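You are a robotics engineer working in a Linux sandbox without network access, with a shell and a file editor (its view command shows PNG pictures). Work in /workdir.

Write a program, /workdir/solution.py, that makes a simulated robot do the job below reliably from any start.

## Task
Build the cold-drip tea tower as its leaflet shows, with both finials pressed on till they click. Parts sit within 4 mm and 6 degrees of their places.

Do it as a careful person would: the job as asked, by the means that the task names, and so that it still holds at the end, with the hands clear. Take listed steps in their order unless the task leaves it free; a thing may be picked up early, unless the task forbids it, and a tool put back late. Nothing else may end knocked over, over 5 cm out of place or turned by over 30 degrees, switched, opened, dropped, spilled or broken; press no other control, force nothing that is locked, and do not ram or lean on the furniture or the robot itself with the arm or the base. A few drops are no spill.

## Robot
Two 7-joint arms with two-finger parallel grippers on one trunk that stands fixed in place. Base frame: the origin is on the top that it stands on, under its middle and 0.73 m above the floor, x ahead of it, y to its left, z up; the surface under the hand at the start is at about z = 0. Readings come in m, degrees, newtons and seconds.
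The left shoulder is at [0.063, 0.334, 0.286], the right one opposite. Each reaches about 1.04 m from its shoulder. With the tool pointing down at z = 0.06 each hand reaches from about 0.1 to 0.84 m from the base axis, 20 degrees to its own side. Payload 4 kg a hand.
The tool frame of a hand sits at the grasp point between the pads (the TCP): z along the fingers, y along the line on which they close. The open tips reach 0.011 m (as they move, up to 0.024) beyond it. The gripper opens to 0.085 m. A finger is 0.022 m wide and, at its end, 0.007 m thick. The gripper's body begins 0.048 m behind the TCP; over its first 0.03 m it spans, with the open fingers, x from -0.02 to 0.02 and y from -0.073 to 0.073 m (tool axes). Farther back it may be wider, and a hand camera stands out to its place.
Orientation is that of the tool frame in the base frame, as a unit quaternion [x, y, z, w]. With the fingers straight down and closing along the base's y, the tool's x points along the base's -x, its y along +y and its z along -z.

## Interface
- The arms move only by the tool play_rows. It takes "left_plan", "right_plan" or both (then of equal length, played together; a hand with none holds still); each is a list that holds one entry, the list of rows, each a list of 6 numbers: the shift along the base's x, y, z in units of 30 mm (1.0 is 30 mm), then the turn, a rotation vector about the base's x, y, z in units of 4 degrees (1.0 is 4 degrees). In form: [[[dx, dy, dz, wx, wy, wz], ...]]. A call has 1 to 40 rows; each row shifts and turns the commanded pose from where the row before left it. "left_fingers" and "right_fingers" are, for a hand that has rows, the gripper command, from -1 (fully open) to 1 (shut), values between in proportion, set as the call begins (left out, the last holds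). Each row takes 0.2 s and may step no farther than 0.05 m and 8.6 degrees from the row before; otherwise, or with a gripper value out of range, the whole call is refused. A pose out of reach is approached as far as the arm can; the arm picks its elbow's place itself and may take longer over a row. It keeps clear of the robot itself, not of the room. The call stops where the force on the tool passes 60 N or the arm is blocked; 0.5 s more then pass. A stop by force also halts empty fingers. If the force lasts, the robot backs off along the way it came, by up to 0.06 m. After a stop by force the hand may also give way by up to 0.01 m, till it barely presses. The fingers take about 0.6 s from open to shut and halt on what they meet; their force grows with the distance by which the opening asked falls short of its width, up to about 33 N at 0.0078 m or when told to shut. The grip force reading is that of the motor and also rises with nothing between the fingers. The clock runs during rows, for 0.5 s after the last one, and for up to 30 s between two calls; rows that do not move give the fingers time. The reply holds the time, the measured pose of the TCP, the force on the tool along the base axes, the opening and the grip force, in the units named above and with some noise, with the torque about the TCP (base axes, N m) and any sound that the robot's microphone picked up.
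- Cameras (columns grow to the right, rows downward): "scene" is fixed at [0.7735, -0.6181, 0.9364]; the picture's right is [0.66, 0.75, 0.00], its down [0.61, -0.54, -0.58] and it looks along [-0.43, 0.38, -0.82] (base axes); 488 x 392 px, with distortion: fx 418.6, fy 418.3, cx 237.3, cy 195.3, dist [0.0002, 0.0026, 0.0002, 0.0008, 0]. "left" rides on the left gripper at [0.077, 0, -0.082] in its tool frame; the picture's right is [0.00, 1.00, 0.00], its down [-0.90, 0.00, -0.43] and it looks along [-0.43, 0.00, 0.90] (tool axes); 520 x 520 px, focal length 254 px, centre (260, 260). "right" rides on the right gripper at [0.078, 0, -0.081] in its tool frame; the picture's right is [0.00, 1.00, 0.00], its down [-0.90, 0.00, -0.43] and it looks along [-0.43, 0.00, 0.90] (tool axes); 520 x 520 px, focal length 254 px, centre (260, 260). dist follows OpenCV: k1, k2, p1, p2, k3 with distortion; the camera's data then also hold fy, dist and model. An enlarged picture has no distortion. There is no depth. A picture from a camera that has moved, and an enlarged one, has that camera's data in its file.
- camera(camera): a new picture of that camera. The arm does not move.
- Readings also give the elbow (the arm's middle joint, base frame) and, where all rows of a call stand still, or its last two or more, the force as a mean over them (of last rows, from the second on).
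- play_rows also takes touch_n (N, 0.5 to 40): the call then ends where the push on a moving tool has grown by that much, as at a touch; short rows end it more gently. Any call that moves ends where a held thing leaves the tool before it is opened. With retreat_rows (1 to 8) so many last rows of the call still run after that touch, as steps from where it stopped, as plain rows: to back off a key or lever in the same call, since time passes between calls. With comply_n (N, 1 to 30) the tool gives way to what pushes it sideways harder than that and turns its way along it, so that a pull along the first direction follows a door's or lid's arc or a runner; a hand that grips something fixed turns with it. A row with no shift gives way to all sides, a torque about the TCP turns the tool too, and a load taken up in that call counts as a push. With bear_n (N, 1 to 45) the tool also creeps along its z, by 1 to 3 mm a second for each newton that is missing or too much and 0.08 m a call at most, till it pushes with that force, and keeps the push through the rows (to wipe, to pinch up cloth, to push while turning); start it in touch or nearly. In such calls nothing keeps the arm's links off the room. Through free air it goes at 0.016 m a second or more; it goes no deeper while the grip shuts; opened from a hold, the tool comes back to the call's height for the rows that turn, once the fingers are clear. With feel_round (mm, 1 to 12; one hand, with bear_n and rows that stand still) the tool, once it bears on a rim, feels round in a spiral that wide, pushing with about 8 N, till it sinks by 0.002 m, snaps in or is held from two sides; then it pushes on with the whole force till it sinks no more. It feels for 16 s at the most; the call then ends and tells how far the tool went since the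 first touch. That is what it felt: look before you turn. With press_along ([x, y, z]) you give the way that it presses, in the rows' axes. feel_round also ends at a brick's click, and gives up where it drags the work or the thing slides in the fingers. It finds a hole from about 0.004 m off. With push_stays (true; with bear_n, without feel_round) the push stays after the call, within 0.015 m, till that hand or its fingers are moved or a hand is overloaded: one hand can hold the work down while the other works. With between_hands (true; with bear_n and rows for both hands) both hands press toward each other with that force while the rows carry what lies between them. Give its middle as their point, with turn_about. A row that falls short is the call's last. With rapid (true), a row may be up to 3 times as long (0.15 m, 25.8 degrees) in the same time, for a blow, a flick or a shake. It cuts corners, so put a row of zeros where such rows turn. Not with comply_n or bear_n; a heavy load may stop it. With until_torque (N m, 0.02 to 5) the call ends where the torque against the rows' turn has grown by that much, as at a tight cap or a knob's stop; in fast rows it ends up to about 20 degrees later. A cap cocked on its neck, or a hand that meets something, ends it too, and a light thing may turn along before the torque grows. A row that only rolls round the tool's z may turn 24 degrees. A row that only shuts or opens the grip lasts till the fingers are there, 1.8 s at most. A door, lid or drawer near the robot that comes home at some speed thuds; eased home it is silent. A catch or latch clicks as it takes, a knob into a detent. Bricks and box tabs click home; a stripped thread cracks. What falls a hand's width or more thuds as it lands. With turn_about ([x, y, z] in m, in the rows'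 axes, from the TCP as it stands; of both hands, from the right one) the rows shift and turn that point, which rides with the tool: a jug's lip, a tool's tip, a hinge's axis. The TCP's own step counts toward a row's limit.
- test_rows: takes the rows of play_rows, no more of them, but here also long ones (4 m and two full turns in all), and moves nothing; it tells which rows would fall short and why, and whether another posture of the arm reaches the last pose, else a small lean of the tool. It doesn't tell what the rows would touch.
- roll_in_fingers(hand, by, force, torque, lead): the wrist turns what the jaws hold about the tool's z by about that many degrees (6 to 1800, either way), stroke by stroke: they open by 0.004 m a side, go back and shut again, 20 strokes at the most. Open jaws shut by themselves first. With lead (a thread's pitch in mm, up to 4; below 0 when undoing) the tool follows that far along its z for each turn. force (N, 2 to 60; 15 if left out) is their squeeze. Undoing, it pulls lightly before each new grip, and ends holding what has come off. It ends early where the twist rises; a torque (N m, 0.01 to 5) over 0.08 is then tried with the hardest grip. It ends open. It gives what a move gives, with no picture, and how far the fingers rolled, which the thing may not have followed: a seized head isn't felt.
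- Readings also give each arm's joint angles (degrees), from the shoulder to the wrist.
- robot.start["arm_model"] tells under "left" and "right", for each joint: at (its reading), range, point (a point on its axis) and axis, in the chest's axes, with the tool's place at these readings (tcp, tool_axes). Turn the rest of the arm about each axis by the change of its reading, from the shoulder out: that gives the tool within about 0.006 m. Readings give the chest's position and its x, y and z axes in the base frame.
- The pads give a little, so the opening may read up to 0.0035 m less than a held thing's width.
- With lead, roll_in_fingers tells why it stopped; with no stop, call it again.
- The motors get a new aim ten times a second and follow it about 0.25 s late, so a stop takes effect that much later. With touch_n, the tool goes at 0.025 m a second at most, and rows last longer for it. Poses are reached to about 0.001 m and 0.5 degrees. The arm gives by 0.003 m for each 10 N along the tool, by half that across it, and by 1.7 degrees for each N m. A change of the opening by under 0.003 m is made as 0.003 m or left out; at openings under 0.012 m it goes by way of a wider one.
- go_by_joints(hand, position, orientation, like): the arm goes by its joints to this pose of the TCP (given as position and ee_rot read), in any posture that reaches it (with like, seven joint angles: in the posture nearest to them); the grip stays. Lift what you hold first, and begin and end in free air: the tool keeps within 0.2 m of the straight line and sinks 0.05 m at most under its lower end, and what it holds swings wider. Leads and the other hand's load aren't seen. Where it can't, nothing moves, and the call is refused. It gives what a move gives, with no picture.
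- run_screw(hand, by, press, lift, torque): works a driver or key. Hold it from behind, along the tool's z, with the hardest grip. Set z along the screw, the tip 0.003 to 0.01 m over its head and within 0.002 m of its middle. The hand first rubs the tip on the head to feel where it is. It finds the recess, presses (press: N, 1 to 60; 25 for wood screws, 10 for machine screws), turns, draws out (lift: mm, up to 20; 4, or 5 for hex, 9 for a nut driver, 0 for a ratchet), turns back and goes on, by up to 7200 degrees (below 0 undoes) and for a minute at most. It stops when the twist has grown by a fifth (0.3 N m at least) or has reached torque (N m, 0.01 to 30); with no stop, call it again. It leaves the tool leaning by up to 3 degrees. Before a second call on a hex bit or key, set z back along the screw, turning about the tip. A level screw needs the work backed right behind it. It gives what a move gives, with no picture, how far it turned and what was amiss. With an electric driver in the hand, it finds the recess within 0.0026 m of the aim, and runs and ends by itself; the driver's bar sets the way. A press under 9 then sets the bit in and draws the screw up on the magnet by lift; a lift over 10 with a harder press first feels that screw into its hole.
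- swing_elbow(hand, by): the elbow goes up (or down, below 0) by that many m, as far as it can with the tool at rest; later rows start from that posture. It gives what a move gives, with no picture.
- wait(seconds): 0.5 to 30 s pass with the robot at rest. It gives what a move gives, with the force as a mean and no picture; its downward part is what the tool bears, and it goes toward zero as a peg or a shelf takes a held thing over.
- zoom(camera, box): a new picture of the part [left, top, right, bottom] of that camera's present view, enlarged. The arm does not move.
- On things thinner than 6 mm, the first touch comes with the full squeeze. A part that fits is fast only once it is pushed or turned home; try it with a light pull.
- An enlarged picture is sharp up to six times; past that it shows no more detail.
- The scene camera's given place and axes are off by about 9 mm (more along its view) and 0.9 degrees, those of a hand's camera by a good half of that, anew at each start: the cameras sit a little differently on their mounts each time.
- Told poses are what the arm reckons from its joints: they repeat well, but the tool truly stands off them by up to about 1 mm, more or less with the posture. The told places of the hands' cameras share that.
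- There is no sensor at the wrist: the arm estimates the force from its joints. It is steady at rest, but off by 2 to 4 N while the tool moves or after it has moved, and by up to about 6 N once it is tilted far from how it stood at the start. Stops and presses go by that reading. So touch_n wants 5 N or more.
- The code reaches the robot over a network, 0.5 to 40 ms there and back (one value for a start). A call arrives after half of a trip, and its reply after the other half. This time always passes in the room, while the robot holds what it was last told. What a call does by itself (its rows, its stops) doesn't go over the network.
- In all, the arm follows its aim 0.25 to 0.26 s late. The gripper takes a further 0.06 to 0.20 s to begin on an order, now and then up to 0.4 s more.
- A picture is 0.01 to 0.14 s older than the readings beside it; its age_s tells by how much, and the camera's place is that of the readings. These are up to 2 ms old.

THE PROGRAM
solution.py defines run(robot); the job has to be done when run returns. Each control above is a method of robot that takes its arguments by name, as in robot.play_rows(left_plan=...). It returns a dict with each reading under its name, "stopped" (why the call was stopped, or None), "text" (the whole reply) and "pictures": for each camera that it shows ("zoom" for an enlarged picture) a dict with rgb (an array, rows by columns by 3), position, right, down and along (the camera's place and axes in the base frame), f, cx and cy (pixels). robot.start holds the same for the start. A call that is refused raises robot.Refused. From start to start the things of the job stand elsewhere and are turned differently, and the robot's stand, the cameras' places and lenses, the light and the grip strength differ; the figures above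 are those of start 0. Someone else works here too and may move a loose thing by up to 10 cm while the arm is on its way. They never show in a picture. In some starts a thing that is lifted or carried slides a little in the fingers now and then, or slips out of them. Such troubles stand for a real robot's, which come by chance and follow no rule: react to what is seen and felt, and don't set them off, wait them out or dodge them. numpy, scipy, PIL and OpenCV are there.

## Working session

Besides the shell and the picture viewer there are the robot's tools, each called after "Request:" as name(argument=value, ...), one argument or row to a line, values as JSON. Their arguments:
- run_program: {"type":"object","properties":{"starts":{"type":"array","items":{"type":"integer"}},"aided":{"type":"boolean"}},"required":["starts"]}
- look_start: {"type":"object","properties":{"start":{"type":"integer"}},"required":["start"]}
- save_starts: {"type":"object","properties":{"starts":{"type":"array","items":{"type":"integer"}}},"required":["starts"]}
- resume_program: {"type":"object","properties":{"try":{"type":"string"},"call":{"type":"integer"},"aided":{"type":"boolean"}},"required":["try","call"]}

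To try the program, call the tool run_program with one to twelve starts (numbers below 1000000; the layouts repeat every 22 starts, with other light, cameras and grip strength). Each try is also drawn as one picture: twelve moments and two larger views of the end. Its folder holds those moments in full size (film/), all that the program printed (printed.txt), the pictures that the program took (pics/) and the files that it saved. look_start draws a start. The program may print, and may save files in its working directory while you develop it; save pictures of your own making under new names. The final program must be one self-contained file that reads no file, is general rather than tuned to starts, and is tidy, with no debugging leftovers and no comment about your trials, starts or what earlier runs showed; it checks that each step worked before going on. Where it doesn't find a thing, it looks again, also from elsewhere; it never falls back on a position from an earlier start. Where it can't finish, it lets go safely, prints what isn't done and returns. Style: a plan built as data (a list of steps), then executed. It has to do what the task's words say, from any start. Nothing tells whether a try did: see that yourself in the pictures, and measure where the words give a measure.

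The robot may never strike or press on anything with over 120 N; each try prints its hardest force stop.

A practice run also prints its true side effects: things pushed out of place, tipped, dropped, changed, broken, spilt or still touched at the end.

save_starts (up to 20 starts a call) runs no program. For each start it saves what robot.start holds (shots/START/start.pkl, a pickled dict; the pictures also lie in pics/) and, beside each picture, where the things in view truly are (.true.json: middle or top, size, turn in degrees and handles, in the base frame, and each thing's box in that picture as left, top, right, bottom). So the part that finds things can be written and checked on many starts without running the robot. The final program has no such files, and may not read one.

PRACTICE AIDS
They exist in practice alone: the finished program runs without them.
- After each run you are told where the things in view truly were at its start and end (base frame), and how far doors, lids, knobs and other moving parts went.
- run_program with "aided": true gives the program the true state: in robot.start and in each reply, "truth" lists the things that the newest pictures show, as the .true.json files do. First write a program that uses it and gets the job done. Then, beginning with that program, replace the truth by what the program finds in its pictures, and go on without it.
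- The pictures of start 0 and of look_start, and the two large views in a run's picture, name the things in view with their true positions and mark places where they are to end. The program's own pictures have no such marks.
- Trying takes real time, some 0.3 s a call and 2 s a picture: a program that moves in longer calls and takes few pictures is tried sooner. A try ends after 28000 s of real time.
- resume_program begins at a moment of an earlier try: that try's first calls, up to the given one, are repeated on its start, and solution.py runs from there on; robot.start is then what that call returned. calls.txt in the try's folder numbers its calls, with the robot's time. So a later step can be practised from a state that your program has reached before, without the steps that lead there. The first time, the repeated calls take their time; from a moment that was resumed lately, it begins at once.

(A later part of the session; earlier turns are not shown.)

```bash
cd /workdir/dev; cp -r src src_046; cat src/10_head* src/20_parts*
```

```text
"""Build the cold-drip tea tower with two arms and their hand cameras.

The job is the list PLAN, which follows the leaflet. Every part is found in the
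hand cameras' pictures, picked by whichever hand suits it, measured in the
fingers, lowered onto its seat by feel and then checked by eye.

Lengths are in millimetres and angles in degrees. A frame is a 4 x 4 matrix in the
base frame. A hand pose is [x, y, z, heading, tilt]: the fingers close along a level
line, the hand's camera lies towards the heading, and a positive tilt leans the
wrist that way.
"""
import contextlib
import itertools
from dataclasses import dataclass, field

import cv2
import numpy as np
from scipy.ndimage import gaussian_filter1d, map_coordinates, maximum_filter1d
from scipy.spatial.transform import Rotation
from scipy.stats import qmc


class Setback(Exception):
    """A move or a check did not go as it should."""


class NoPath(Setback):
    """A pose cannot be reached without coming too near to something."""


class Refusal(Setback):
    """The robot has turned a call down; nothing has moved."""


class Missing(Setback):
    """A thing is not to be had where it was last seen."""

    def __init__(self, thing, why="is not where it was"):
        super().__init__(f"the {thing.kind.name} {why}")
        self.thing = thing


# ---------------------------------------------------------------- geometry

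UP = np.array([0.0, 0.0, 1.0])


def wrap(angle):
    return (angle + 180) % 360 - 180


def level(heading):
    """The level unit vectors with these headings."""
    a = np.radians(heading)
    return np.stack([np.cos(a), np.sin(a), np.zeros_like(a)], -1)


def heading_of(vector):
    return np.degrees(np.arctan2(vector[..., 1], vector[..., 0]))


def unit(vector):
    return vector / np.maximum(np.linalg.norm(vector, axis=-1, keepdims=True), 1e-9)


def frame_at(origin, heading=0.0, lean=0.0):
    """A frame whose x axis has this heading and whose z axis leans towards it."""
    frame = np.eye(4)
    frame[:3, :3] = Rotation.from_euler("ZY", [heading, lean], degrees=True).as_matrix()
    frame[:3, 3] = origin
    return frame


def aimed(origin, axis):
    """A frame with this z axis and a level y axis."""
    return frame_at(origin, heading_of(axis), angle_between(unit(axis), UP))


def placed(frame, points):
    return np.asarray(points, float) @ frame[:3, :3].T + frame[:3, 3]


def within(frame, points):
    return (points - frame[:3, 3]) @ frame[:3, :3]


def nudged(frame, change):
    """The frame after a shift along its own axes and a turn about them."""
    step = np.eye(4)
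    step[:3, :3] = Rotation.from_rotvec(change[3:], degrees=True).as_matrix()
    step[:3, 3] = change[:3]
    return frame @ step


def blended(a, b, share):
    """The frame that lies this share of the way from a to b."""
    step = np.linalg.inv(a) @ b
    return nudged(a, share * np.append(step[:3, 3], Rotation.from_matrix(step[:3, :3]).as_rotvec(degrees=True)))


def angle_between(a, b):
    return np.degrees(np.arccos(np.clip(np.dot(a, b), -1, 1)))


def circle(radius, z, x=0.0, count=24):
    return level(np.arange(count) * 360 / count) * radius + [x, 0, z]


@dataclass(eq=False)
class Block:
    """A box, or a cylinder along z, about the origin of its frame."""
    frame: np.ndarray
    half: tuple
    round: bool = False

    def distance(self, points):
        """How far each point is from the block; negative inside."""
        local = within(self.frame, points)
        x, y, z = np.moveaxis(np.abs(local) - self.half, -1, 0)
        if self.round:
            side = np.hypot(local[..., 0], local[..., 1]) - self.half[0]
        else:
            side = np.hypot(np.maximum(x, 0), np.maximum(y, 0)) + np.minimum(np.maximum(x, y), 0)
        return np.hypot(np.maximum(side, 0), np.maximum(z, 0)) + np.minimum(np.maximum(side, z), 0)

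    def hides(self, eye, points, margin=0.0):
        """Whether the block, grown by a margin, stands between the eye and each point."""
        start, half = within(self.frame, eye), np.add(self.half, margin)
        ray = within(self.frame, points) - start + 1e-9
        enter, leave = (-np.sign(ray) * half - start) / ray, (np.sign(ray) * half - start) / ray
        enter, leave = enter.max(-1), leave.min(-1)
        if self.round:
            flat = (ray[..., :2] ** 2).sum(-1)
            nearest = -ray[..., :2] @ start[:2] / flat
            chord = np.sqrt(np.maximum(nearest ** 2 + (half[0] ** 2 - start[:2] @ start[:2]) / flat, 0))
            enter, leave = np.maximum(enter, nearest - chord), np.minimum(leave, nearest + chord)
        return np.maximum(enter, 0) < np.minimum(leave, 1)


def box(frame, middle, half):
    return Block(frame @ frame_at(middle), half)


def rod(a, b, radius):
    """The block of a round rod from a to b."""
    a, b = np.array(a, float), np.array(b, float)
    return Block(aimed((a + b) / 2, b - a), (radius, radius, np.linalg.norm(b - a) / 2), True)


# ---------------------------------------------------------------- the parts and the plan

@dataclass(frozen=True)
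class Kind:
    """The shape of a part about its foot, and how it is gripped and seated."""
    name: str
    tint: str                 # the look of its material
    profile: tuple = ()       # outline of a round part from the foot up: (radius, z)
    slab: tuple = ()          # half length, half width and height of a flat part
    rings: tuple = ()         # the circles that show on it: (radius, z) or (radius, z, x)
    pegs: tuple = ()          # upright pegs: (radius, z of the top, x)
    width: float = 0          # between the fingers
    grip_low: float = 0       # the lowest z that the fingers may reach
    grip_lying: float = 0     # the z at which it is gripped when it lies on its side
    plunge: float = 0         # how far it sinks after it has met its seat
    plain: float = 0.42       # the least quality of a close fit that counts as seeing it
    stances: tuple = ((0, 0),)    # how it may rest, the usual way first: (lean, z of the foot)

    @property
    def height(self):
        return max([tier[1] for tier in self.profile + self.pegs + self.rings] + list(self.slab[2:]))

    @property
    def radius(self):
        return np.hypot(*self.slab[:2]) if self.slab else max(r for r, _ in self.profile)

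    def pinched_at(self, by_ends):
        """The z that comes midway between the pads when it is gripped lying: by its ends, or across."""
        return self.height / 2 if by_ends else self.grip_lying


PEG_X = 60
BASE = Kind("base", "slate", slab=(99.9, 59.9, 21), pegs=((4.2, 39, -PEG_X), (4.2, 39, PEG_X)),
            rings=((32.3, 22, 0), (3.5, 40, -PEG_X), (3.5, 40, PEG_X)))
FLASK = Kind("flask", "glass", ((29, 0), (29, 50), (20.5, 67), (23.1, 80)),
             rings=((29, 0), (27, 3), (23.1, 80), (21, 80)),
             width=58, grip_low=32, grip_lying=35, plunge=6, stances=((0, 0), (90, 29)))
WALNUT = Kind("walnut column", "walnut", ((10, 0), (10, 95), (4.5, 95), (4.5, 120), (3.4, 121)),
              rings=((10, 0), (10, 95), (3.4, 121)),
              width=20, grip_low=66, grip_lying=78, plunge=18, plain=0.5, stances=((0, 6), (0, 0), (90, 10)))
SHELF = Kind("shelf", "walnut", slab=(78, 28, 10), rings=((20.4, 10), (6.5, 10, -PEG_X), (6.5, 10, PEG_X)),
             width=56, grip_low=-4, plunge=26, stances=((0, 16), (0, 0)))
BREW = Kind("brew glass", "glass", ((18, 0), (18, 14), (25, 14), (25, 64)),
            rings=((18, 14), (25, 14), (25, 64), (22, 64), (22, 18), (6, 18), (2, 18)),
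            width=50, grip_low=32, grip_lying=45, plunge=14, stances=((0, 0), (90, 25), (59.5, 15)))
BASKET = Kind("leaf basket", "leaves", ((21, 0), (21, 38), (26, 38), (26, 47)),
              rings=((21, 0), (26, 38), (26, 47), (18.3, 47)), width=52, grip_low=37, grip_lying=42, plunge=38,
              stances=((0, 0), (82.5, 20.8)))
BRASS = Kind("brass column", "brass", ((8, 0), (8, 85), (4.5, 85), (4.5, 105), (3.4, 106)),
             rings=((8, 0), (8, 85), (3.4, 106)),
             width=16, grip_low=56, grip_lying=68, plunge=16, plain=0.5, stances=((0, 6), (0, 0), (90, 8)))
FINIAL = Kind("finial", "brass", ((9.4, 0), (9.4, 13.6), (11, 19), (9, 24.5), (3.8, 28), (0, 28)),
              rings=((9.3, 0), (5.4, 0), (9.4, 13.6)),
              width=22, grip_low=4, grip_lying=19, plunge=11, plain=0.6, stances=((85.5, 9.5), (0, 0), (180, 28)))
WATER = Kind("water glass", "glass", ((18, 0), (18, 14), (29, 14), (29, 88)),
             rings=((18, 14), (29, 14), (29, 88), (26, 88), (9.5, 32), (7.5, 32)),
             width=58, grip_low=55, grip_lying=60, plunge=14, stances=((0, 0), (90, 29)))
LID = Kind("lid", "walnut", ((25, 0), (25, 6), (29, 6), (29, 18)), rings=((29, 6), (29, 18), (5.5, 18)),
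           width=58, grip_low=7, plunge=6)
NEEDLE = Kind("drip needle", "slate", ((2.5, 0), (2.5, 86), (9, 86), (9, 102)), rings=((9, 86), (9, 102)),
              width=18, grip_low=87, grip_lying=94, plunge=82, stances=((0, 20), (86, 2.5)))
COLUMNS = {WALNUT, BRASS}
RODS = COLUMNS | {NEEDLE}         # they stand in the rack, and may come to lie on it in any way
RACK = Kind("column rack", "beech", slab=(102.5, 60, 20))
REST = Kind("shelf rest", "beech", slab=(55, 32, 6))       # as much of it as is under one shelf
RAIL = Kind("rest rail", "beech", slab=(4, 32, 16))
REST_PARTS = ((REST, 0), (RAIL, -42), (RAIL, 42))
LEAFLET = Kind("leaflet", "paper", slab=(153, 210, 1), stances=((-60, 133),))


@dataclass(frozen=True)
class Step:
    """Seat a part on another one, at x along the base and with its foot at z, or press it home there."""
    panel: int                # the leaflet's panel
    action: str
    kind: Kind
    on: Kind
    x: float
    z: float

    def __str__(self):
        side = "" if self.x == 0 else " (first)" if self.x < 0 else " (second)"
        return f"panel {self.panel}: {self.action} the {self.kind.name}{side}"


PLAN = [
    Step(2, "seat", FLASK, BASE, 0, 16),
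    Step(2, "seat", WALNUT, BASE, -PEG_X, 22),
    Step(2, "seat", WALNUT, BASE, PEG_X, 22),
    Step(3, "seat", SHELF, WALNUT, 0, 117),
    Step(4, "seat", BREW, SHELF, 0, 113),
    Step(4, "seat", BASKET, BREW, 0, 139),
    Step(5, "seat", BRASS, WALNUT, -PEG_X, 127),
    Step(5, "seat", BRASS, WALNUT, PEG_X, 127),
    Step(6, "seat", SHELF, BRASS, 0, 212),
    Step(6, "seat", FINIAL, BRASS, -PEG_X, 224),
    Step(6, "press", FINIAL, BRASS, -PEG_X, 222),
    Step(6, "seat", FINIAL, BRASS, PEG_X, 224),
    Step(6, "press", FINIAL, BRASS, PEG_X, 222),
    Step(7, "seat", WATER, SHELF, 0, 208),
    Step(8, "seat", LID, WATER, 0, 290),
    Step(8, "seat", NEEDLE, LID, 0, 226),
]


@dataclass(eq=False)
class Thing:
    kind: Kind
    frame: np.ndarray
    views: tuple = ()         # of a tumbled part, whose height no single view can tell

    @property
    def foot(self):
        return self.frame[:3, 3]

    @property
    def axis(self):
        return self.frame[:3, 2]

    @property
    def middle(self):
        return self.foot + self.axis * self.kind.height / 2

    @property
    def top(self):
        return self.foot + self.axis * self.kind.height

    @property
    def upright(self):
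        return self.axis[2] > 0.9

    @property
    def lying(self):
        return abs(self.axis[2]) < 0.9

    @property
    def lean(self):
        return angle_between(self.axis, UP)

    @property
    def tumbled(self):
        """Whether a loose part rests in none of its kind's stances."""
        return all(abs(lean - self.lean) + abs(z - self.foot[2]) > 0.1 for lean, z in self.kind.stances)

    @property
    def grips_true(self):
        """Whether the pads will hold it straight enough to seat it; a shelf or a finial has to rest level for that."""
        return self.kind not in (SHELF, FINIAL) or self.upright and not self.tumbled

    @property
    def heading(self):
        return heading_of(self.frame[:3, 1]) - 90

    @property
    def points(self):
        return placed(self.frame, surface_points(self.kind))

    def apart(self, other):
        """How far its foot or its top is from those of another thing."""
        return max(np.linalg.norm(self.foot - other.foot), np.linalg.norm(self.top - other.top))

    def gap_to(self, other):
        return min(block.distance(other.points).min() for block in self.blocks())

    def copy(self):
        return Thing(self.kind, self.frame.copy())

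    def blocks(self, fit=max):
        """Blocks that hold the thing, or with fit=min, blocks that lie inside it."""
        kind, blocks = self.kind, []
        if kind.slab:
            length, width, height = kind.slab
            blocks.append(Block(self.frame @ frame_at([0, 0, height / 2]), (length, width, height / 2)))
        tiers = [(fit(r0, r1), z0, z1, 0) for low, high in itertools.pairwise(kind.profile) if high[1] > low[1]
                 for (r0, z0), (r1, z1) in itertools.pairwise(
                     np.linspace(low, high, 5 if fit is min and low[0] != high[0] else 2))]
        for radius, low, high, x in tiers + [(r, 0, top, x) for r, top, x in kind.pegs]:
            middle = self.frame @ frame_at([x, 0, (low + high) / 2])
            blocks.append(Block(middle, (radius, radius, (high - low) / 2), True))
        return blocks


def stood(kind, stance, point, heading):
    """The frame of a part that rests so, with its middle over a point."""
    lean, z = stance
    out = level(heading) * np.sin(np.radians(lean)) * kind.height / 2
    return frame_at([*(point - out)[:2], z], heading, lean)


def surface_points(kind):
    """Points spread over the outside of a part, in its own frame."""
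    if kind.slab:
        length, width, height = kind.slab
        return np.array(list(itertools.product(np.linspace(-length, length, 9), (-width, 0, width), (0, height))))
    return np.vstack([circle(r0 + (r1 - r0) * t, z0 + (z1 - z0) * t, count=8)
                      for (r0, z0), (r1, z1) in itertools.pairwise(kind.profile)
                      for t in np.linspace(0, 1, 2 + int((z1 - z0) // 25))])


def solid_blocks(things):
    """Blocks for as much of these things as one cannot see through."""
    return [block for thing in things if thing.kind.tint != "glass" for block in thing.blocks()]
```

```bash
cd /workdir/dev; cat src/30_arm*
```

```text
# ---------------------------------------------------------------- arms: reach and clearance

FULL_OPENING = 85
MAST = [rod([0, 0, 0], [0, 0, 60], 52), box(np.eye(4), [0, 0, 75], (48, 32, 25)),
        box(np.eye(4), [-25, 0, 108], (100, 30, 22)), rod([0, 0, 100], [-230, 0, 1000], 26)]
# The edges of an open finger's pad that the hand's camera sees, in the tool frame.
PAD_LINES = (((11, 49.05, -25), (11, 49.05, 5)), ((11, 43.9, -25), (11, 43.9, 5)), ((-11, 42.5, -24), (-11, 42.5, 4)),
             ((11, 44.5, -26.4), (11, 49, -26.4)), ((-6, 42.5, 11), (6, 42.5, 11)), ((9.5, 44, 9.7), (9.5, 48.5, 9.7)))
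# The ranges of the joints: with the elbow up, the third joint being zero, and with the elbow drifting aside.
JOINT_LIMITS = np.array([[-165, 165], [-35, 100], [12, 141], [-150, 150], [12, 114], [-160, 160]])
DRIFT_LIMITS = ((-170, -60, -65, 8, -170, 8, -170), (170, 115, 65, 144, 170, 116, 170))
DRIFT = 28                        # of the third joint, beyond which the elbow is put up again
# The links as spheres: how far along from the elbow to the wrist or to the shoulder, and the radius.
FOREARM = np.array([(0, 92), (0.2, 70), (0.4, 60), (0.6, 60), (0.8, 60)])
UPPER_ARM = np.array([(0.15, 85), (0.3, 70), (0.45, 62), (0.6, 74), (0.72, 80)])
WRIST = np.array([(-26, 50), (26, 50)])       # along the axis of its bend


def finger_tip(opening):
    """How far the finger tips reach beyond the grasp point."""
    return np.sqrt(57.15 ** 2 - (36.8 - (FULL_OPENING - opening) / 2) ** 2) - 32.7


def hand_spheres(opening):
    """The hand as spheres (x, y, z, radius) in the tool frame."""
    tip, pad = finger_tip(opening), opening / 2
    finger = [(x, pad + 3, tip - 3, 3) for x in (-8, 0, 8)]
    finger += [(x, pad + 7, tip - back, 7) for x in (-5, 5) for back in (14, 24, 34)]
    finger += [(x, y, z, 13) for x in (-7, 7) for y, z in
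               ((pad + 9, tip - 49), (pad + 20, tip - 56), (pad / 2 + 38, -68), (56, -86), (26, -63), (8, -61))]
    finger += [(62, 27, -152, 27)]
    body = [(0, 0, z, 44) for z in range(-122, -320, -38)]
    body += [(0, 0, -92, 26), (-38, 0, -96, 20), (-38, 0, -116, 20), (85, 0, -100, 25), (55, 0, -118, 12)]
    return np.array(body + finger + [(x, -y, z, r) for x, y, z, r in finger], float)


def finger_blocks(tool, opening):
    """The fingers and the palm, as they stand in the way of the hand's camera."""
    tip, pad = finger_tip(opening), opening / 2
    blocks = [box(tool, [0, 0, -100], (38, 50, 37))]
    for side in (-1, 1):
        root, knuckle = np.array([0, side * 12.7, -84]), np.array([0, side * (pad + 7), tip - 51])
        link = rod(root, knuckle, 6.5)
        blocks += [box(tool, [0, side * (pad + 3.7), tip - 19], (11, 3.7, 19)),
                   box(tool, [0, side * (pad + 10), tip - 34], (13.5, 7, 25)),
                   box(tool, [0, side * (pad + 30), tip - 72], (15, 23, 30)),
                   Block(tool @ link.frame, (6.5, 20, link.half[2] + 6))]
    return blocks


def tool_axes(poses):
    """The tool's axes, as columns, at these hand poses."""
    ahead, tilt = level(poses[..., 3]), np.radians(poses[..., 4:5])
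    x = ahead * np.cos(tilt) - UP * np.sin(tilt)
    z = -ahead * np.sin(tilt) - UP * np.cos(tilt)
    return np.stack([x, np.cross(z, x), z], -1)


def tool_frame(pose):
    frame = np.eye(4)
    frame[:3, :3], frame[:3, 3] = tool_axes(pose), pose[:3]
    return frame


def pose_of(frame):
    heading, along = heading_of(frame[:3, 1]) + 90, frame[:3, 2]
    return np.array([*frame[:3, 3], heading, np.degrees(np.arctan2(-along @ level(heading), -along[2]))])


def pose_with(point_in_tool, point, heading, tilt):
    """The hand pose that brings a point of the tool frame to a point of the room."""
    pose = np.array([0, 0, 0, heading, tilt], float)
    pose[:3] = point - tool_axes(pose) @ point_in_tool
    return pose


def straight(start, goal, stride):
    """The poses, a row apart, that lead straight from one pose to another."""
    change = goal - start
    change[3] = wrap(change[3])
    rows = int(max(np.linalg.norm(change[:3]) / stride, np.linalg.norm(change[3:]) / 7)) + 1
    return start + change * np.arange(1, rows + 1)[:, None] / rows


def shifted(poses, shift):
    return poses + np.append(shift, [0, 0])


def raised(poses, height):
    return shifted(poses, UP * height)


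def grip_of(pose, thing):
    """A part's frame in the tool frame, once the pads have squared it up and have it midway between them."""
    grip, sideways = np.linalg.inv(tool_frame(pose)) @ thing.frame, np.array([0.0, 1.0, 0.0])
    by_ends = abs(grip[1, 2]) > 0.7
    height = thing.kind.pinched_at(by_ends)
    pinch = placed(grip, UP * height) * [1, 0, 1]
    y, z = np.copysign(1, grip[1, 1]) * sideways, unit(grip[:3, 2] * [1, 0, 1])
    if by_ends:
        y, z = UP, np.copysign(1, grip[1, 2]) * sideways
    grip[:3] = np.column_stack([np.cross(y, z), y, z, pinch - height * z])
    return grip


def least_gap(points, radii, blocks, skip):
    """The least gap, up to 60, between the blocks and each set of spheres; a few of them tell which sets are near."""
    gap = np.full(len(points), 60.0)
    for block in blocks:
        near = block.distance(points[:, ::skip]).min(1) < 150
        if near.any():
            gap[near] = np.minimum(gap[near], (block.distance(points[near]) - radii).min(1))
    return gap


def hand_gap(poses, hand, blocks):
    """The least gap between the blocks and the spheres of a hand, per pose."""
    return least_gap(poses[:, None, :3] + hand[:, :3] @ tool_axes(poses).transpose(0, 2, 1), hand[:, 3], blocks, 4)


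class Arm:
    """One arm: its geometry, where it stands and what it holds."""

    def __init__(self, name, start):
        self.name = name
        model = start["arm_model"][name]
        points = 1000 * (np.array(model["point"] + [model["tcp"]]) + start["chest position"])
        self.start_points, self.start_axes, self.start_joints = points, np.array(model["axis"]), model["at"]
        self.start_turn = np.transpose(model["tool_axes"])
        self.shoulder = np.array([points[0, 0], points[0, 1], points[1, 2]])
        self.pedestal = [rod(self.shoulder * [1, 1, 0], self.shoulder + UP * 50, 58),
                         rod(self.shoulder - UP * 110, self.shoulder + UP * 65, 85)]
        self.upper, self.fore, self.hand = np.linalg.norm(points[[3, 5, 7]] - points[[1, 3, 5]], axis=1)
        self.sense = -np.sign(model["axis"][0][2])    # the right arm is the left one's mirror image
        self.mount = np.eye(4)                        # how the camera truly sits, against what is told
        self.datum = np.eye(4)                        # brings the camera's told place into line with the tool's
        self.held = None
        self.grip = None                              # the held part's frame in the tool frame
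        self.span = None                              # the opening at which that part is held
        self.source = None                            # the pose in which it was gripped
        self.holds_true = False                       # whether that grip is good enough to seat it
        self.barred = []                              # poses that have not worked out during this step
        self.read(start)
        self.aim = self.frame                         # where the tool was last told to go
        self.camera = np.linalg.inv(self.frame) @ View(start["pictures"][name], self).told
        self.focal = start["pictures"][name]["f"]

    def read(self, reply):
        self.frame = np.eye(4)
        self.frame[:3, :3] = Rotation.from_quat(reply[self.name + "_ee_rot"]).as_matrix()
        self.frame[:3, 3] = 1000 * np.array(reply[self.name + "_position"])
        self.opening = 1000 * reply[self.name + "_opening"]
        self.force = np.array(reply[self.name + "_wrist_force"])
        self.joints = np.array(reply[self.name + "_joint angles"], float)
        if self.held:
            self.held.frame = self.frame @ self.grip

    def take(self, thing):
        """Let a part ride with the tool."""
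        self.held, self.grip, self.span = thing, grip_of(self.pose, thing), self.opening
        self.source, self.holds_true = self.pose, thing.grips_true
        thing.frame, thing.views = self.frame @ self.grip, ()

    @property
    def pose(self):
        return pose_of(self.frame)

    def posture(self, poses):
        """Joint angles (the third is left out: it is zero), elbow and wrist, elbow up."""
        axes = tool_axes(poses)
        wrist = poses[..., :3] - self.hand * axes[..., 2]
        reach = wrist - self.shoulder
        bearing, out = heading_of(reach), np.hypot(reach[..., 0], reach[..., 1])
        cosine = (out ** 2 + reach[..., 2] ** 2 - self.upper ** 2 - self.fore ** 2) / (2 * self.upper * self.fore)
        bend = np.arccos(np.clip(cosine, -1, 1))
        lift = np.arctan2(out, reach[..., 2]) - np.arctan2(self.fore * np.sin(bend),
                                                           self.upper + self.fore * np.cos(bend))
        ahead = level(bearing)
        elbow = self.shoulder + self.upper * (ahead * np.sin(lift)[..., None] + UP * np.cos(lift)[..., None])
        along, side = unit(wrist - elbow), np.cross(UP, ahead)
        turn = np.stack([np.cross(side, along), side, along], -2) @ axes
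        angles = np.degrees([lift, bend, np.arctan2(turn[..., 1, 2], turn[..., 0, 2]),
                             np.arccos(np.clip(turn[..., 2, 2], -1, 1)),
                             np.arctan2(-turn[..., 2, 1], turn[..., 2, 0])])
        return np.stack([-bearing, *angles], -1), elbow, wrist

    def joint_angles(self, pose):
        angles = self.posture(pose)[0]
        return np.insert(angles * [self.sense, 1, 1, self.sense, 1, self.sense], 2, 0)

    def joint_room(self, poses):
        """How far the tightest joint stays from its limit."""
        angles = self.posture(poses)[0]
        return np.minimum(angles - JOINT_LIMITS[:, 0], JOINT_LIMITS[:, 1] - angles).min(-1)

    def chain(self, joints):
        """At these joint angles: a point on each joint's axis and the grasp point, the axes, and the tool's axes."""
        points, axes, turn = self.start_points.copy(), self.start_axes.copy(), self.start_turn
        for i, angle in enumerate(np.radians(joints - self.start_joints)):
            swing = cv2.Rodrigues(axes[i] * angle)[0]
            points[i + 1:] = points[i] + (points[i + 1:] - points[i]) @ swing.T
            axes[i + 1:], turn = axes[i + 1:] @ swing.T, swing @ turn
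        return points, axes, turn

    def follow(self, poses):
        """Joint angles and elbow along these poses, taken with the least joint motion, till the posture turns odd."""
        joints, track = self.joints, []
        low, high = np.minimum(DRIFT_LIMITS[0], joints - 3), np.maximum(DRIFT_LIMITS[1], joints + 3)
        points, axes, turn = self.chain(joints)
        for pose in poses:
            jacobian = np.vstack([np.cross(axes, points[7] - points[:7]).T / 1000, axes.T])
            wanted = np.append((pose[:3] - points[7]) / 1000, cv2.Rodrigues(tool_axes(pose) @ turn.T)[0])
            joints = joints + np.degrees(jacobian.T @ np.linalg.solve(jacobian @ jacobian.T + 1e-5 * np.eye(6), wanted))
            if track and ((joints < low) | (joints > high)).any():
                break
            points, axes, turn = self.chain(joints)
            track.append((joints, points[3]))
        return map(np.array, zip(*track))

    def most_drift(self, joints, pose, blocks):
        """How far the elbow may drift aside at a pose: only a little if that brings the links near to something."""
        aside, up = self.link_gap(np.array([pose, pose]), blocks, [self.chain(joints)[0][3], self.posture(pose)[1]])
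        return DRIFT if aside > up - 10 else 8

    def can_unfold(self, joints, pose, hand, blocks):
        """Whether there is room to go from these joint angles to the elbow-up posture, while the hand strays."""
        chains = [self.chain(between) for between in np.linspace(joints, self.joint_angles(pose), 7)]
        poses = np.array([pose_of(np.column_stack([turn, points[7]])) for points, _, turn in chains])
        elbows = np.array([points[3] for points, _, _ in chains])
        stray = np.linalg.norm(poses[:, :3] - poses[0, :3], axis=1).max()
        return (self.joint_room(pose) > 0 and self.links_pass(poses, blocks, elbows)
                and hand_gap(poses, hand, blocks).min() > min(20 + stray, 50))

    def can_swing(self, joints, pose, blocks):
        """Whether the elbow stands well aside at these joint angles, and has room to swing up with the hand at rest."""
        elbows = np.linspace(self.chain(joints)[0][3], self.posture(pose)[1], 7)
        return np.linalg.norm(elbows[-1] - elbows[0]) > 62 and self.links_pass(np.tile(pose, (7, 1)), blocks, elbows)

    def links_pass(self, poses, blocks, elbows):
        """Whether the links stay clear of the blocks along these poses, or at least come no nearer than at first."""
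        gaps = self.link_gap(poses, blocks, elbows)
        return gaps.min() > min(0, gaps[0] - 1)

    def laden(self, opening):
        """The hand and what it holds, as spheres in the tool frame."""
        load = placed(self.grip, surface_points(self.held.kind)) if self.held else np.zeros((0, 3))
        return np.vstack([hand_spheres(opening), np.column_stack([load, np.zeros(len(load))])])

    def link_gap(self, poses, blocks, elbow=None):
        """The least gap between the blocks and the arm's links, per pose; the elbow is up unless it is given."""
        _, elbow_up, wrist = self.posture(poses)
        elbow = elbow_up if elbow is None else elbow
        bend = unit(np.cross(wrist - elbow, tool_axes(poses)[..., 2]))
        points = [elbow + (wrist - elbow) * t for t in FOREARM[:, 0]] + [wrist + bend * side for side in WRIST[:, 0]]
        points += [elbow + (self.shoulder - elbow) * t for t in UPPER_ARM[:, 0]]
        blocks = [block for block in blocks if block not in self.pedestal]
        return least_gap(np.stack(points, 1), np.vstack([FOREARM, WRIST, UPPER_ARM])[:, 1], blocks, 1)

    def blocks(self, pose):
        """This arm at a pose, as an obstacle for the other one."""
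        _, elbow, wrist = self.posture(pose)
        frame = tool_frame(pose)
        return [rod(self.shoulder, elbow + 60 * unit(elbow - self.shoulder), 90),
                rod(elbow, wrist + 50 * unit(wrist - elbow), 90),
                rod(placed(frame, [25, 0, 50]), placed(frame, [25, 0, -350]), 115)]

    def polar(self, pose):
        """A pose as distance and bearing from the shoulder, z, heading against the bearing, and tilt."""
        out = pose[:2] - self.shoulder[:2]
        return np.array([np.hypot(*out), heading_of(out), pose[2], wrap(pose[3] - heading_of(out)), pose[4]])

    def from_polar(self, polar):
        polar = np.asarray(polar, float)
        place = self.shoulder[:2] + polar[..., :1] * level(polar[..., 1])[..., :2]
        return np.concatenate([place, polar[..., 2:3], polar[..., 1:2] + polar[..., 3:4], polar[..., 4:]], -1)

    def sweep(self, corners):
        """Poses, a row apart, along arcs about the shoulder through these polar corners, with a pause at each."""
        legs = []
        for a, b in itertools.pairwise(corners):
            d = b - a
            length = np.linalg.norm([d[0], np.radians(d[1]) * max(a[0], b[0]), d[2]])
            rows = max(length / 36, np.hypot(d[1] + d[3], d[4]) / 7.5, abs(d[1]) / 7.5)
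            legs += [np.linspace(a, b, int(np.ceil(rows)) + 1)] * bool(rows > 0.001)
        return self.from_polar(np.vstack(legs or corners))
```

```bash
cd /workdir/dev; cat src/40_bench*
```

```text
# ---------------------------------------------------------------- the bench and what stands on it

TABLE_DEPTH = 800
LOOSE_HEIGHT = 130                # nothing loose stands taller than this


def carpet(height):
    """A block over the whole table."""
    return Block(frame_at([0, 0, height - 500]), (3000, 3000, 500))


@dataclass
class Bench:
    """What is known of the table and of the things on it."""
    arms: list
    edge: np.ndarray = None       # on the table's front edge, x along it, y away from the wall
    leaflet: Thing = None
    base: Thing = None
    holders: list = field(default_factory=list)
    loose: list = field(default_factory=list)
    built: dict = field(default_factory=dict)
    used_spots: list = field(default_factory=list)
    mistaken: list = field(default_factory=list)      # parts that were missed in their places during this step

    def fixtures(self):
        """The blocks of what stands fast on the table."""
        blocks = MAST + [block for arm in self.arms for block in arm.pedestal]
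        if self.leaflet:
            length, width, _ = LEAFLET.slab
            blocks.append(box(self.leaflet.frame, [0, 0, -14], (length + 6, width + 8, 20)))
            blocks.append(box(frame_at(self.leaflet.foot, self.leaflet.heading), [90, 0, -10], (35, width, 130)))
        return blocks

    def bounds(self):
        """The blocks of the wall and of the stretch of the table that holds other people's things."""
        if self.edge is None:
            return []
        return [box(self.edge, [0, -TABLE_DEPTH - 215, 500], (2000, 200, 1000)),
                box(self.edge, [-1000, -430, 40], (840, 250, 40))]

    def on_table(self, points, margin=0):
        """Whether each point is over the stretch of the table that belongs to the job."""
        along, out, _ = np.moveaxis(within(self.edge, points), -1, 0)
        return (np.abs(along - 340) < 480 - margin) & (np.abs(out + TABLE_DEPTH / 2) < TABLE_DEPTH / 2 - margin)

    def floor(self):
        """A flat block for where the floor shows beyond the table's front edge."""
        return box(self.edge, [0, 1995, 0], (3000, 2000, 0))

    def tower(self):
        return [self.base, *self.built.values()]

    def things(self):
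        return [thing for thing in [*self.tower(), *self.holders, *self.loose] if thing]

    def forget_setbacks(self):
        for record in [self.mistaken] + [arm.barred for arm in self.arms]:
            record.clear()

    def other(self, arm):
        return next(a for a in self.arms if a is not arm)

    def park_pose(self, arm):
        """Where an idle arm waits: the left one beside the table, the right one over the leaflet."""
        along = 0 if self.edge is None else heading_of(self.edge[:3, 0])
        return arm.from_polar([380, along + (65 if arm.name == "left" else 14), 430, 0, 0])

    def obstacles(self, arm, without=None, parked=True):
        """All that an arm has to keep clear of, but for the table top."""
        other = self.other(arm)
        return (self.fixtures() + self.bounds() + other.blocks(self.park_pose(other) if parked else other.pose)
                + [block for thing in self.things() if thing is not without for block in thing.blocks()])

    def supports(self, step):
        """The parts that take the part of a step, by the x of their places."""
        if step.on is BASE:
            return {0: self.base}
        return {done.x: thing for done, thing in self.built.items() if done.kind is step.on and step.x in (0, done.x)}

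    def seat(self, step):
        """Where the part of a step has to go, as the parts under it stand."""
        supports = self.supports(step)
        feet = np.array([thing.foot + self.base.frame[:3, 0] * (step.x - x) for x, thing in supports.items()])
        heading = self.base.heading
        if len(supports) == 2:
            heading = heading_of(supports[PEG_X].foot - supports[-PEG_X].foot)
        return frame_at([*feet.mean(0)[:2], self.base.foot[2] + step.z], heading)


# ---------------------------------------------------------------- choosing grasps and paths

HIGHEST = 520                     # that a hand travels
TILTS = (0, -15, 15, -30, 30, -42)
STEEP_TILTS = (22, 38, 44, -50, -58)
# Grasps for a part in a corner: the tilt, and how far from the middle of the pads it is pinched.
EDGE_PINCHES = ((0, -6), (0, 6), (10, -6), (-10, 6), (20, -3), (-20, 3))
SHELF_PINCHES = tuple(itertools.product((0, -15, 15), (-62, -45, -25, 25, 45, 62)))


def ready_opening(kind):
    """How far the fingers open to reach round a part and to let go of it."""
    return min(FULL_OPENING, kind.width + 18)


def slide_room(kind):
    """How far an upright part can slide down before it leaves the fingers."""
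    return kind.height - kind.grip_low


def lift_height(thing):
    """How far over its grasp the hand is clear of a part, and the part of its holder."""
    if thing.lying:
        return 50
    return max(slide_room(thing.kind) + 22, 60)


def resting(thing):
    """The frame in which a part that is let go comes to rest: the nearest of its stances."""
    lean, z = min(thing.kind.stances, key=lambda stance: abs(stance[0] - thing.lean) + abs(stance[1] - thing.foot[2]))
    return frame_at([*thing.foot[:2], z], heading_of(thing.axis) if lean else thing.heading, lean)


def grasps(thing, cornered):
    """The hand poses that take hold of a part, and costs for how far they are from its plainest grasp."""
    kind, tip = thing.kind, finger_tip(thing.kind.width)
    turns = (0, 180) if kind.slab or thing.lying else range(0, 360, 15)
    if kind is FINIAL and thing.lying:          # it can also be gripped askew, or by its ends
        turns = range(0, 360, 10) if cornered else (*turns, -20, 20, 160, 200, 90, 270)
    pinches = [(tilt, np.clip(tilt / 7.5, -4, 4)) for tilt in (TILTS if thing.upright else TILTS + STEEP_TILTS)]
    if cornered:
        pinches = SHELF_PINCHES if kind.slab else EDGE_PINCHES
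    lower_down = (0, 26, 52) if thing.lying and kind in COLUMNS else (0,)
    poses, costs = [], []
    for turn, (tilt, aside), down in itertools.product(turns, pinches, lower_down):
        cosine, sine = np.cos(np.radians(tilt)), np.sin(np.radians(tilt))
        side_drop, askew = 11 * abs(sine) - aside * sine, abs(level(thing.heading + turn + 90) @ thing.axis)
        if thing.upright:
            depth = 6
            point = thing.foot + thing.axis * (kind.grip_low + depth * cosine + side_drop)
            costs.append((tilt / 20) ** 2 + 10 * askew)
        else:
            point = thing.foot + thing.axis * (kind.pinched_at(askew > 0.4) - down)
            depth = min((min(point[2], kind.width / 2) - (4 if thing.tumbled else 2) - side_drop) / cosine, 15)
            costs.append((tilt / 50) ** 2 + askew + down / 10 + 4 * (0.4 < askew < 0.9))
        poses.append(pose_with([aside, 0, tip - depth], point, thing.heading + turn, tilt))
    return np.array(poses), np.array(costs)


def upright_tilt(grip):
    """The hand's tilt at which a part, held so, stands upright."""
    return np.degrees(np.arctan2(-grip[0, 2], -grip[2, 2]))


def placements(kind, grip, seat):
    """The hand poses that put a part, held so, upright on a seat."""
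    headings = heading_of(seat[:3, 0]) + np.arange(0, 360, 180 if kind.slab else 15)
    return np.array([pose_with(grip[:3, 3], seat[:3, 3], heading, upright_tilt(grip)) for heading in headings])


def awkwardness(arm, poses, opening, rise, blocks):
    """A cost for working at each pose and up to a height over it; infinite where that can't be done."""
    column = np.stack([raised(poses, height) for height in np.linspace(0, rise, 4)], 1)
    room, hand = arm.joint_room(column).min(1), hand_spheres(opening)
    for barred in arm.barred:
        apart = np.column_stack([(poses - barred)[:, :2], wrap(poses - barred)[:, 3:]])
        room[(np.abs(apart) < (25, 25, 20, 8)).all(1)] = 0
    cost = np.full(len(poses), np.inf)
    able = np.flatnonzero(room > 0)
    if len(able):
        spread = column[able].reshape(-1, 5)
        gap = np.minimum(hand_gap(spread, hand, blocks), arm.link_gap(spread, blocks)).reshape(len(able), -1).min(1)
        gap = np.minimum(gap, hand_gap(poses[able], hand, [carpet(0)]) + 8)
        _, lift, _, _, bend, twist = arm.posture(poses[able])[0].T
        cost[able] = np.where(gap < 2.5, np.inf, 20 / np.clip(gap, 2.5, 30) + 8 / (np.minimum(room[able], 30) + 2)
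                              + (twist / 130) ** 2 + (np.minimum(lift - 10, 0) / 20) ** 2
                              + (np.minimum(bend - 50, 0) / 15) ** 2)
    return cost


def placement_costs(bench, arm, thing, grip, seat):
    poses = placements(thing.kind, grip, seat)
    if abs(poses[0, 4]) > 92:
        return poses, np.full(len(poses), np.inf)
    rise = max(thing.kind.plunge + 35, lift_height(Thing(thing.kind, seat)) - 10)
    costs = awkwardness(arm, poses, ready_opening(thing.kind), rise, bench.obstacles(arm, thing))
    return poses, costs + (poses[:, 4] / 60) ** 2


def holds(bench, thing, cornered=False):
    """The holds (cost, arm, grasp) that can be taken on a part, the best first."""
    found, (poses, oddness) = [], grasps(thing, cornered)
    for arm in bench.arms:
        costs = awkwardness(arm, poses, ready_opening(thing.kind), lift_height(thing), bench.obstacles(arm, thing))
        found += [(cost, arm, pose) for cost, pose in zip(costs + oddness, poses) if np.isfinite(cost)]
    return sorted(found, key=lambda hold: hold[0])


def turning_holds(bench, thing, lean):
    """The holds (cost, arm, grasp, the hand's tilt) by which a part can be put on the table with this lean."""
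    found = []
    for cost, arm, grasp in holds(bench, thing) or holds(bench, thing, cornered=True):
        grip, as_it_is = grip_of(grasp, thing), abs(thing.lean - lean) < 10
        tilt = grasp[4] if as_it_is else min(wrap(upright_tilt(grip) + np.array([lean, -lean])), key=abs)
        if abs(tilt) < 68 and (as_it_is or abs(grip[1, 2]) < 0.05):
            found.append((cost + (tilt / 40) ** 2, arm, grasp, tilt))
    return sorted(found, key=lambda hold: hold[0])


def best_way(bench, things, seat):
    """The best way (cost, thing, arm, grasp) to take one of these parts and put it on a seat, or None."""
    found, onward = [], {}
    for thing in things:
        for cost, arm, grasp in holds(bench, thing) if thing.grips_true else []:
            grip = grip_of(grasp, thing)
            key = thing, arm, round(upright_tilt(grip)), round(np.linalg.norm(grip[:3, 3]) / 10)
            if key not in onward:
                onward[key] = placement_costs(bench, arm, thing, grip, seat)[1].min()
            if np.isfinite(onward[key]):
                found.append((cost + onward[key], thing, arm, grasp))
    return min(found, key=lambda way: way[0], default=None)


def free_spots(bench, thing, few, used):
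    """The few best spots (cost, point) to put a part down on: roomy ones, near, and away from those already used."""
    cells = GRID[::10, ::10]
    spots = np.vstack([thing.middle * [1, 1, 0], cells[bench.on_table(cells, 70) & (cells[..., 0] > 60)]])
    blocks = bench.fixtures() + bench.bounds() + [block for other in bench.things() if other is not thing
                                                  for block in other.blocks()]
    room = np.min([block.distance(spots + UP * 20) for block in blocks], axis=0) - thing.kind.radius
    costs = np.maximum(100 - room, 0) / 40 + np.linalg.norm(spots - thing.middle, axis=1) / 150
    costs += 4 * sum(np.linalg.norm(spots - spot, axis=1) < 70 for spot in used)
    return [(costs[i], spots[i]) for i in np.argsort(costs) if room[i] > 25][:few]


def shifts(bench, thing, stance, few):
    """Ways (cost, arm, grasp, hand pose) to put a part on one of a few spots in a stance; the best first."""
    found, spots = {}, free_spots(bench, thing, few, bench.used_spots if stance[0] else [])
    height = Thing(thing.kind, frame_at(UP * stance[1], 0, stance[0])).middle[2]
    places = list(itertools.product(range(len(spots)), range(0, 360, 30)))
    for cost, arm, grasp, tilt in turning_holds(bench, thing, stance[0])[:5] if spots else []:
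        held = Thing(thing.kind, grip_of(grasp, thing))
        turned = -heading_of(tool_axes(np.array([0, 0, 0, 0, tilt])) @ held.axis) if stance[0] else 0
        poses = np.array([pose_with(held.middle, spots[i][1] + UP * height, turn + turned, tilt) for i, turn in places])
        costs = cost + awkwardness(arm, poses, ready_opening(thing.kind), 60, bench.obstacles(arm, thing))
        for (i, turn), total, pose in zip(places, costs, poses):
            outcome = i, turn if stance[0] else 0
            if total + spots[i][0] < found.get(outcome, [np.inf])[0]:
                found[outcome] = total + spots[i][0], arm, grasp, pose
    return sorted(found.values(), key=lambda way: way[0])


def way_back(bench, arm):
    """The pose that puts a held part back in its place off the tower, or else likewise on a free spot."""
    held, thing = Thing(arm.held.kind, arm.grip), Thing(arm.held.kind, tool_frame(arm.source) @ arm.grip)
    spots, height = free_spots(bench, thing, 12, [thing.middle * [1, 1, 0]]), np.ptp(thing.points[:, 2]) / 2
    places = list(itertools.product(spots, range(0, 360, 30)))
    poses = np.array([arm.source] + [pose_with(held.middle, spot + UP * height, turn, arm.source[4])
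                                     for (_, spot), turn in places])
    costs = awkwardness(arm, poses, ready_opening(thing.kind), 60, bench.obstacles(arm))
    off_tower = np.linalg.norm((thing.middle - bench.base.foot)[:2]) > PEG_X + 8
    return poses[np.argmin(costs + ([-20 if off_tower else np.inf] + [cost for (cost, _), _ in places]))]


def best_shift(bench, thing, seat, last=False):
    """The best way (cost, thing, arm, grasp, hand pose) to put a part down so that it can be seated, or None.

    A part is stood up; if that is hard where it lies, it is first laid down another way, unless this is the last go.
    """
    start = thing.frame

    def followed_up(ways):
        for cost, arm, grasp, pose in ways:
            thing.frame = resting(Thing(thing.kind, tool_frame(pose) @ grip_of(grasp, thing)))
            onward = best_way(bench, [thing], seat) or thing.lying and best_shift(bench, thing, seat, True)
            thing.frame = start
            if onward:
                yield cost + onward[0], thing, arm, grasp, pose

    found = []
    for stance in sorted(thing.kind.stances):
        lays = 80 < stance[0] < 180 and not (last or thing.upright or any(way[0] < 15 for way in found))
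        if stance == (0, 0) or lays:
            ways = shifts(bench, thing, stance, 2 if last else 30)
            found += itertools.islice(followed_up(ways[:80]), 1 if last else 8)
    return min(found, key=lambda way: way[0], default=None)


def way_aside(bench, thing):
    """The best way (cost, neighbour, arm, grasp, hand pose) to move a loose neighbour away from a part, or None."""
    gaps = {other: other.gap_to(thing) for other in bench.loose if other is not thing and other.points[:, 2].min() < 3}
    for other in sorted(gaps, key=gaps.get):
        stance = min(other.kind.stances, key=lambda stance: (abs(stance[0] - other.lean), stance[1]))
        for cost, *way in shifts(bench, other, stance, 30) if gaps[other] < 60 else []:
            return cost, other, *way
    return None


def vantage(bench, arm, point, turn, tilt, distance, clear_of):
    """A pose, over a height and as near as can be to the wished one, from which the camera sees a point."""
    wishes = np.array(list(itertools.product(range(-100, 101, 25), range(-30, 31, 15), (0, 50, 100))))
    bearing = heading_of(point - arm.shoulder)
    poses = np.array([pose_with([60, 0, distance + back - 82], point, bearing + a, b) for a, b, back in wishes])
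    costs = awkwardness(arm, poses, arm.opening, 0, bench.obstacles(arm) + [carpet(clear_of)])
    costs += (((wishes - [turn, tilt, 0]) / [25, 15, 60]) ** 2).sum(1) + np.where(poses[:, 0] > -20, 0, np.inf)
    if np.isinf(costs.min()):
        raise NoPath(f"the {arm.name} hand cannot look there")
    return poses[costs.argmin()]


def grown_ways(start, end, ceiling, clear, chance):
    """Chains of polar corners from start to end, found by growing two trees of clear legs towards each other."""
    scale = np.array([1, 8, 1, 2, 4])
    low = [200, min(start[1], end[1]) - 25, LOOSE_HEIGHT, -170, -50]
    high = [750, max(start[1], end[1]) + 25, ceiling, 170, 30]

    def nearest(tree, corner):
        return min(tree, key=lambda branch: np.linalg.norm((branch[-1] - corner) * scale))

    def pruned(corners):
        """The corners without those that can be cut."""
        far = next(i for i in range(len(corners) - 1, 0, -1) if i == 1 or clear([corners[0], corners[i]]))
        return corners[:1] + (pruned(corners[far:]) if far < len(corners) - 1 else corners[-1:])

    trees = [[start]], [[end]]
    for side in (0, 1) * 250:
        aim = chance.uniform(low, high)
        branch = nearest(trees[side], aim)
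        step = (aim - branch[-1]) * (chance.uniform(size=5) < 0.7)
        corner = branch[-1] + step * min(chance.uniform(60, 300) / (np.linalg.norm(step * scale) + 1), 1)
        if clear([branch[-1], corner]):
            trees[side].append(branch + [corner])
            other = nearest(trees[1 - side], corner)
            if clear([corner, other[-1]]):
                yield pruned((branch + [corner] + other[::-1])[::1 - 2 * side])


def route(arm, goal, hand, blocks):
    """Poses, a row apart, that lead the arm and its load clear of the blocks to a goal; None if there are none.

    Between its ends the way keeps above all that may stand loose on the table; a load, which may slip, is kept low.
    Where the elbow would drift too far for the room at the goal, it ends early, in a place to put the elbow up.
    """
    start, end, ends = arm.polar(arm.pose), arm.polar(goal), np.array([arm.pose, goal])
    blocks, cruise = blocks + [carpet(0)], LOOSE_HEIGHT + 40 + (arm.held.kind.grip_low if arm.held else 0)
    elbow, end_gaps = arm.chain(arm.joints)[0][3], hand_gap(ends, hand, blocks)
    least_room = min(0, arm.joint_room(ends).min() - 1)
    least_link_gap = min(13, *arm.link_gap(ends, blocks), *arm.link_gap(ends[:1], blocks, elbow[None])) - 3

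    def over(corner, z):
        """The corner, raised towards z as far as the arm can follow."""
        for height in np.arange(max(z, corner[2]), corner[2], -20):
            if arm.joint_room(arm.from_polar([*corner[:2], height, *corner[3:]])) > 0:
                return np.array([*corner[:2], height, *corner[3:]])
        return corner

    def free(poses, elbows=None):
        """Whether each pose has the wanted gap, or near the ends as much as they have."""
        away = np.linalg.norm(poses[:, None, :3] - ends[:, :3], axis=2)
        needed = np.minimum((end_gaps - 1.5 + 0.12 * np.maximum(away - 50, 0)).min(1), wanted)
        return (hand_gap(poses, hand, blocks) >= needed) & (arm.link_gap(poses, blocks, elbows) >= least_link_gap)

    def clear(corners):
        poses = arm.sweep(corners)
        between = np.linalg.norm(poses[:, None, :2] - ends[:, :2], axis=2).min(1) > 70
        return ((poses[between, 2] > cruise - 1).all() and arm.joint_room(poses).min() >= least_room
                and free(poses).all())

    def followed(corners):
        """A cost for the rows that are left over or for a drifted elbow, and the rows to go through these corners."""
        rows = arm.sweep(corners)
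        fine = np.vstack([np.linspace(a, b, 3, endpoint=False) for a, b in itertools.pairwise(rows)] + [rows[-1:]])
        joints, elbows = arm.follow(fine)
        passed = np.logical_and.accumulate(free(fine[:len(elbows)], elbows)).sum()
        drift = abs(joints[-1, 2]) if passed == len(fine) else np.inf
        if drift < arm.most_drift(joints[-1], goal, blocks):
            return 0, rows
        roomy, last = hand_gap(rows, hand, blocks) > 25, (passed - 1) // 3 - (passed < len(fine))
        for i in range(last, 2, -1):
            if roomy[i] and abs(joints[3 * i, 2]) > 8 and arm.can_unfold(joints[3 * i], rows[i], hand, blocks):
                return len(rows) - 1 - i, rows[:i + 1]
        if np.isinf(drift) and last > 2 and arm.can_swing(joints[3 * last], rows[last], blocks):
            return 200 + len(rows) - last, rows[:last + 1]
        return 2 * drift, rows

    ceilings = [max(cruise, *ends[:, 2]) + 50] * bool(arm.held) + [HIGHEST]
    for seed, (wanted, ceiling) in enumerate(itertools.product((30, 14, 10), ceilings)):
        plain = [[start, end]] + [[start, over(start, z), over(end, z), end] for z in np.arange(cruise, ceiling, 40)]
        grown, ways = grown_ways(start, end, ceiling, clear, np.random.default_rng(seed)), []
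        for cost, rows in map(followed, itertools.islice(filter(clear, itertools.chain(plain, grown)), 14)):
            if cost < 6:
                return rows
            ways += [(cost, rows)] * bool(cost < (np.inf if ceiling == HIGHEST else 24))
        if ways:
            return min(ways, key=lambda way: way[0])[1]
    return None
```

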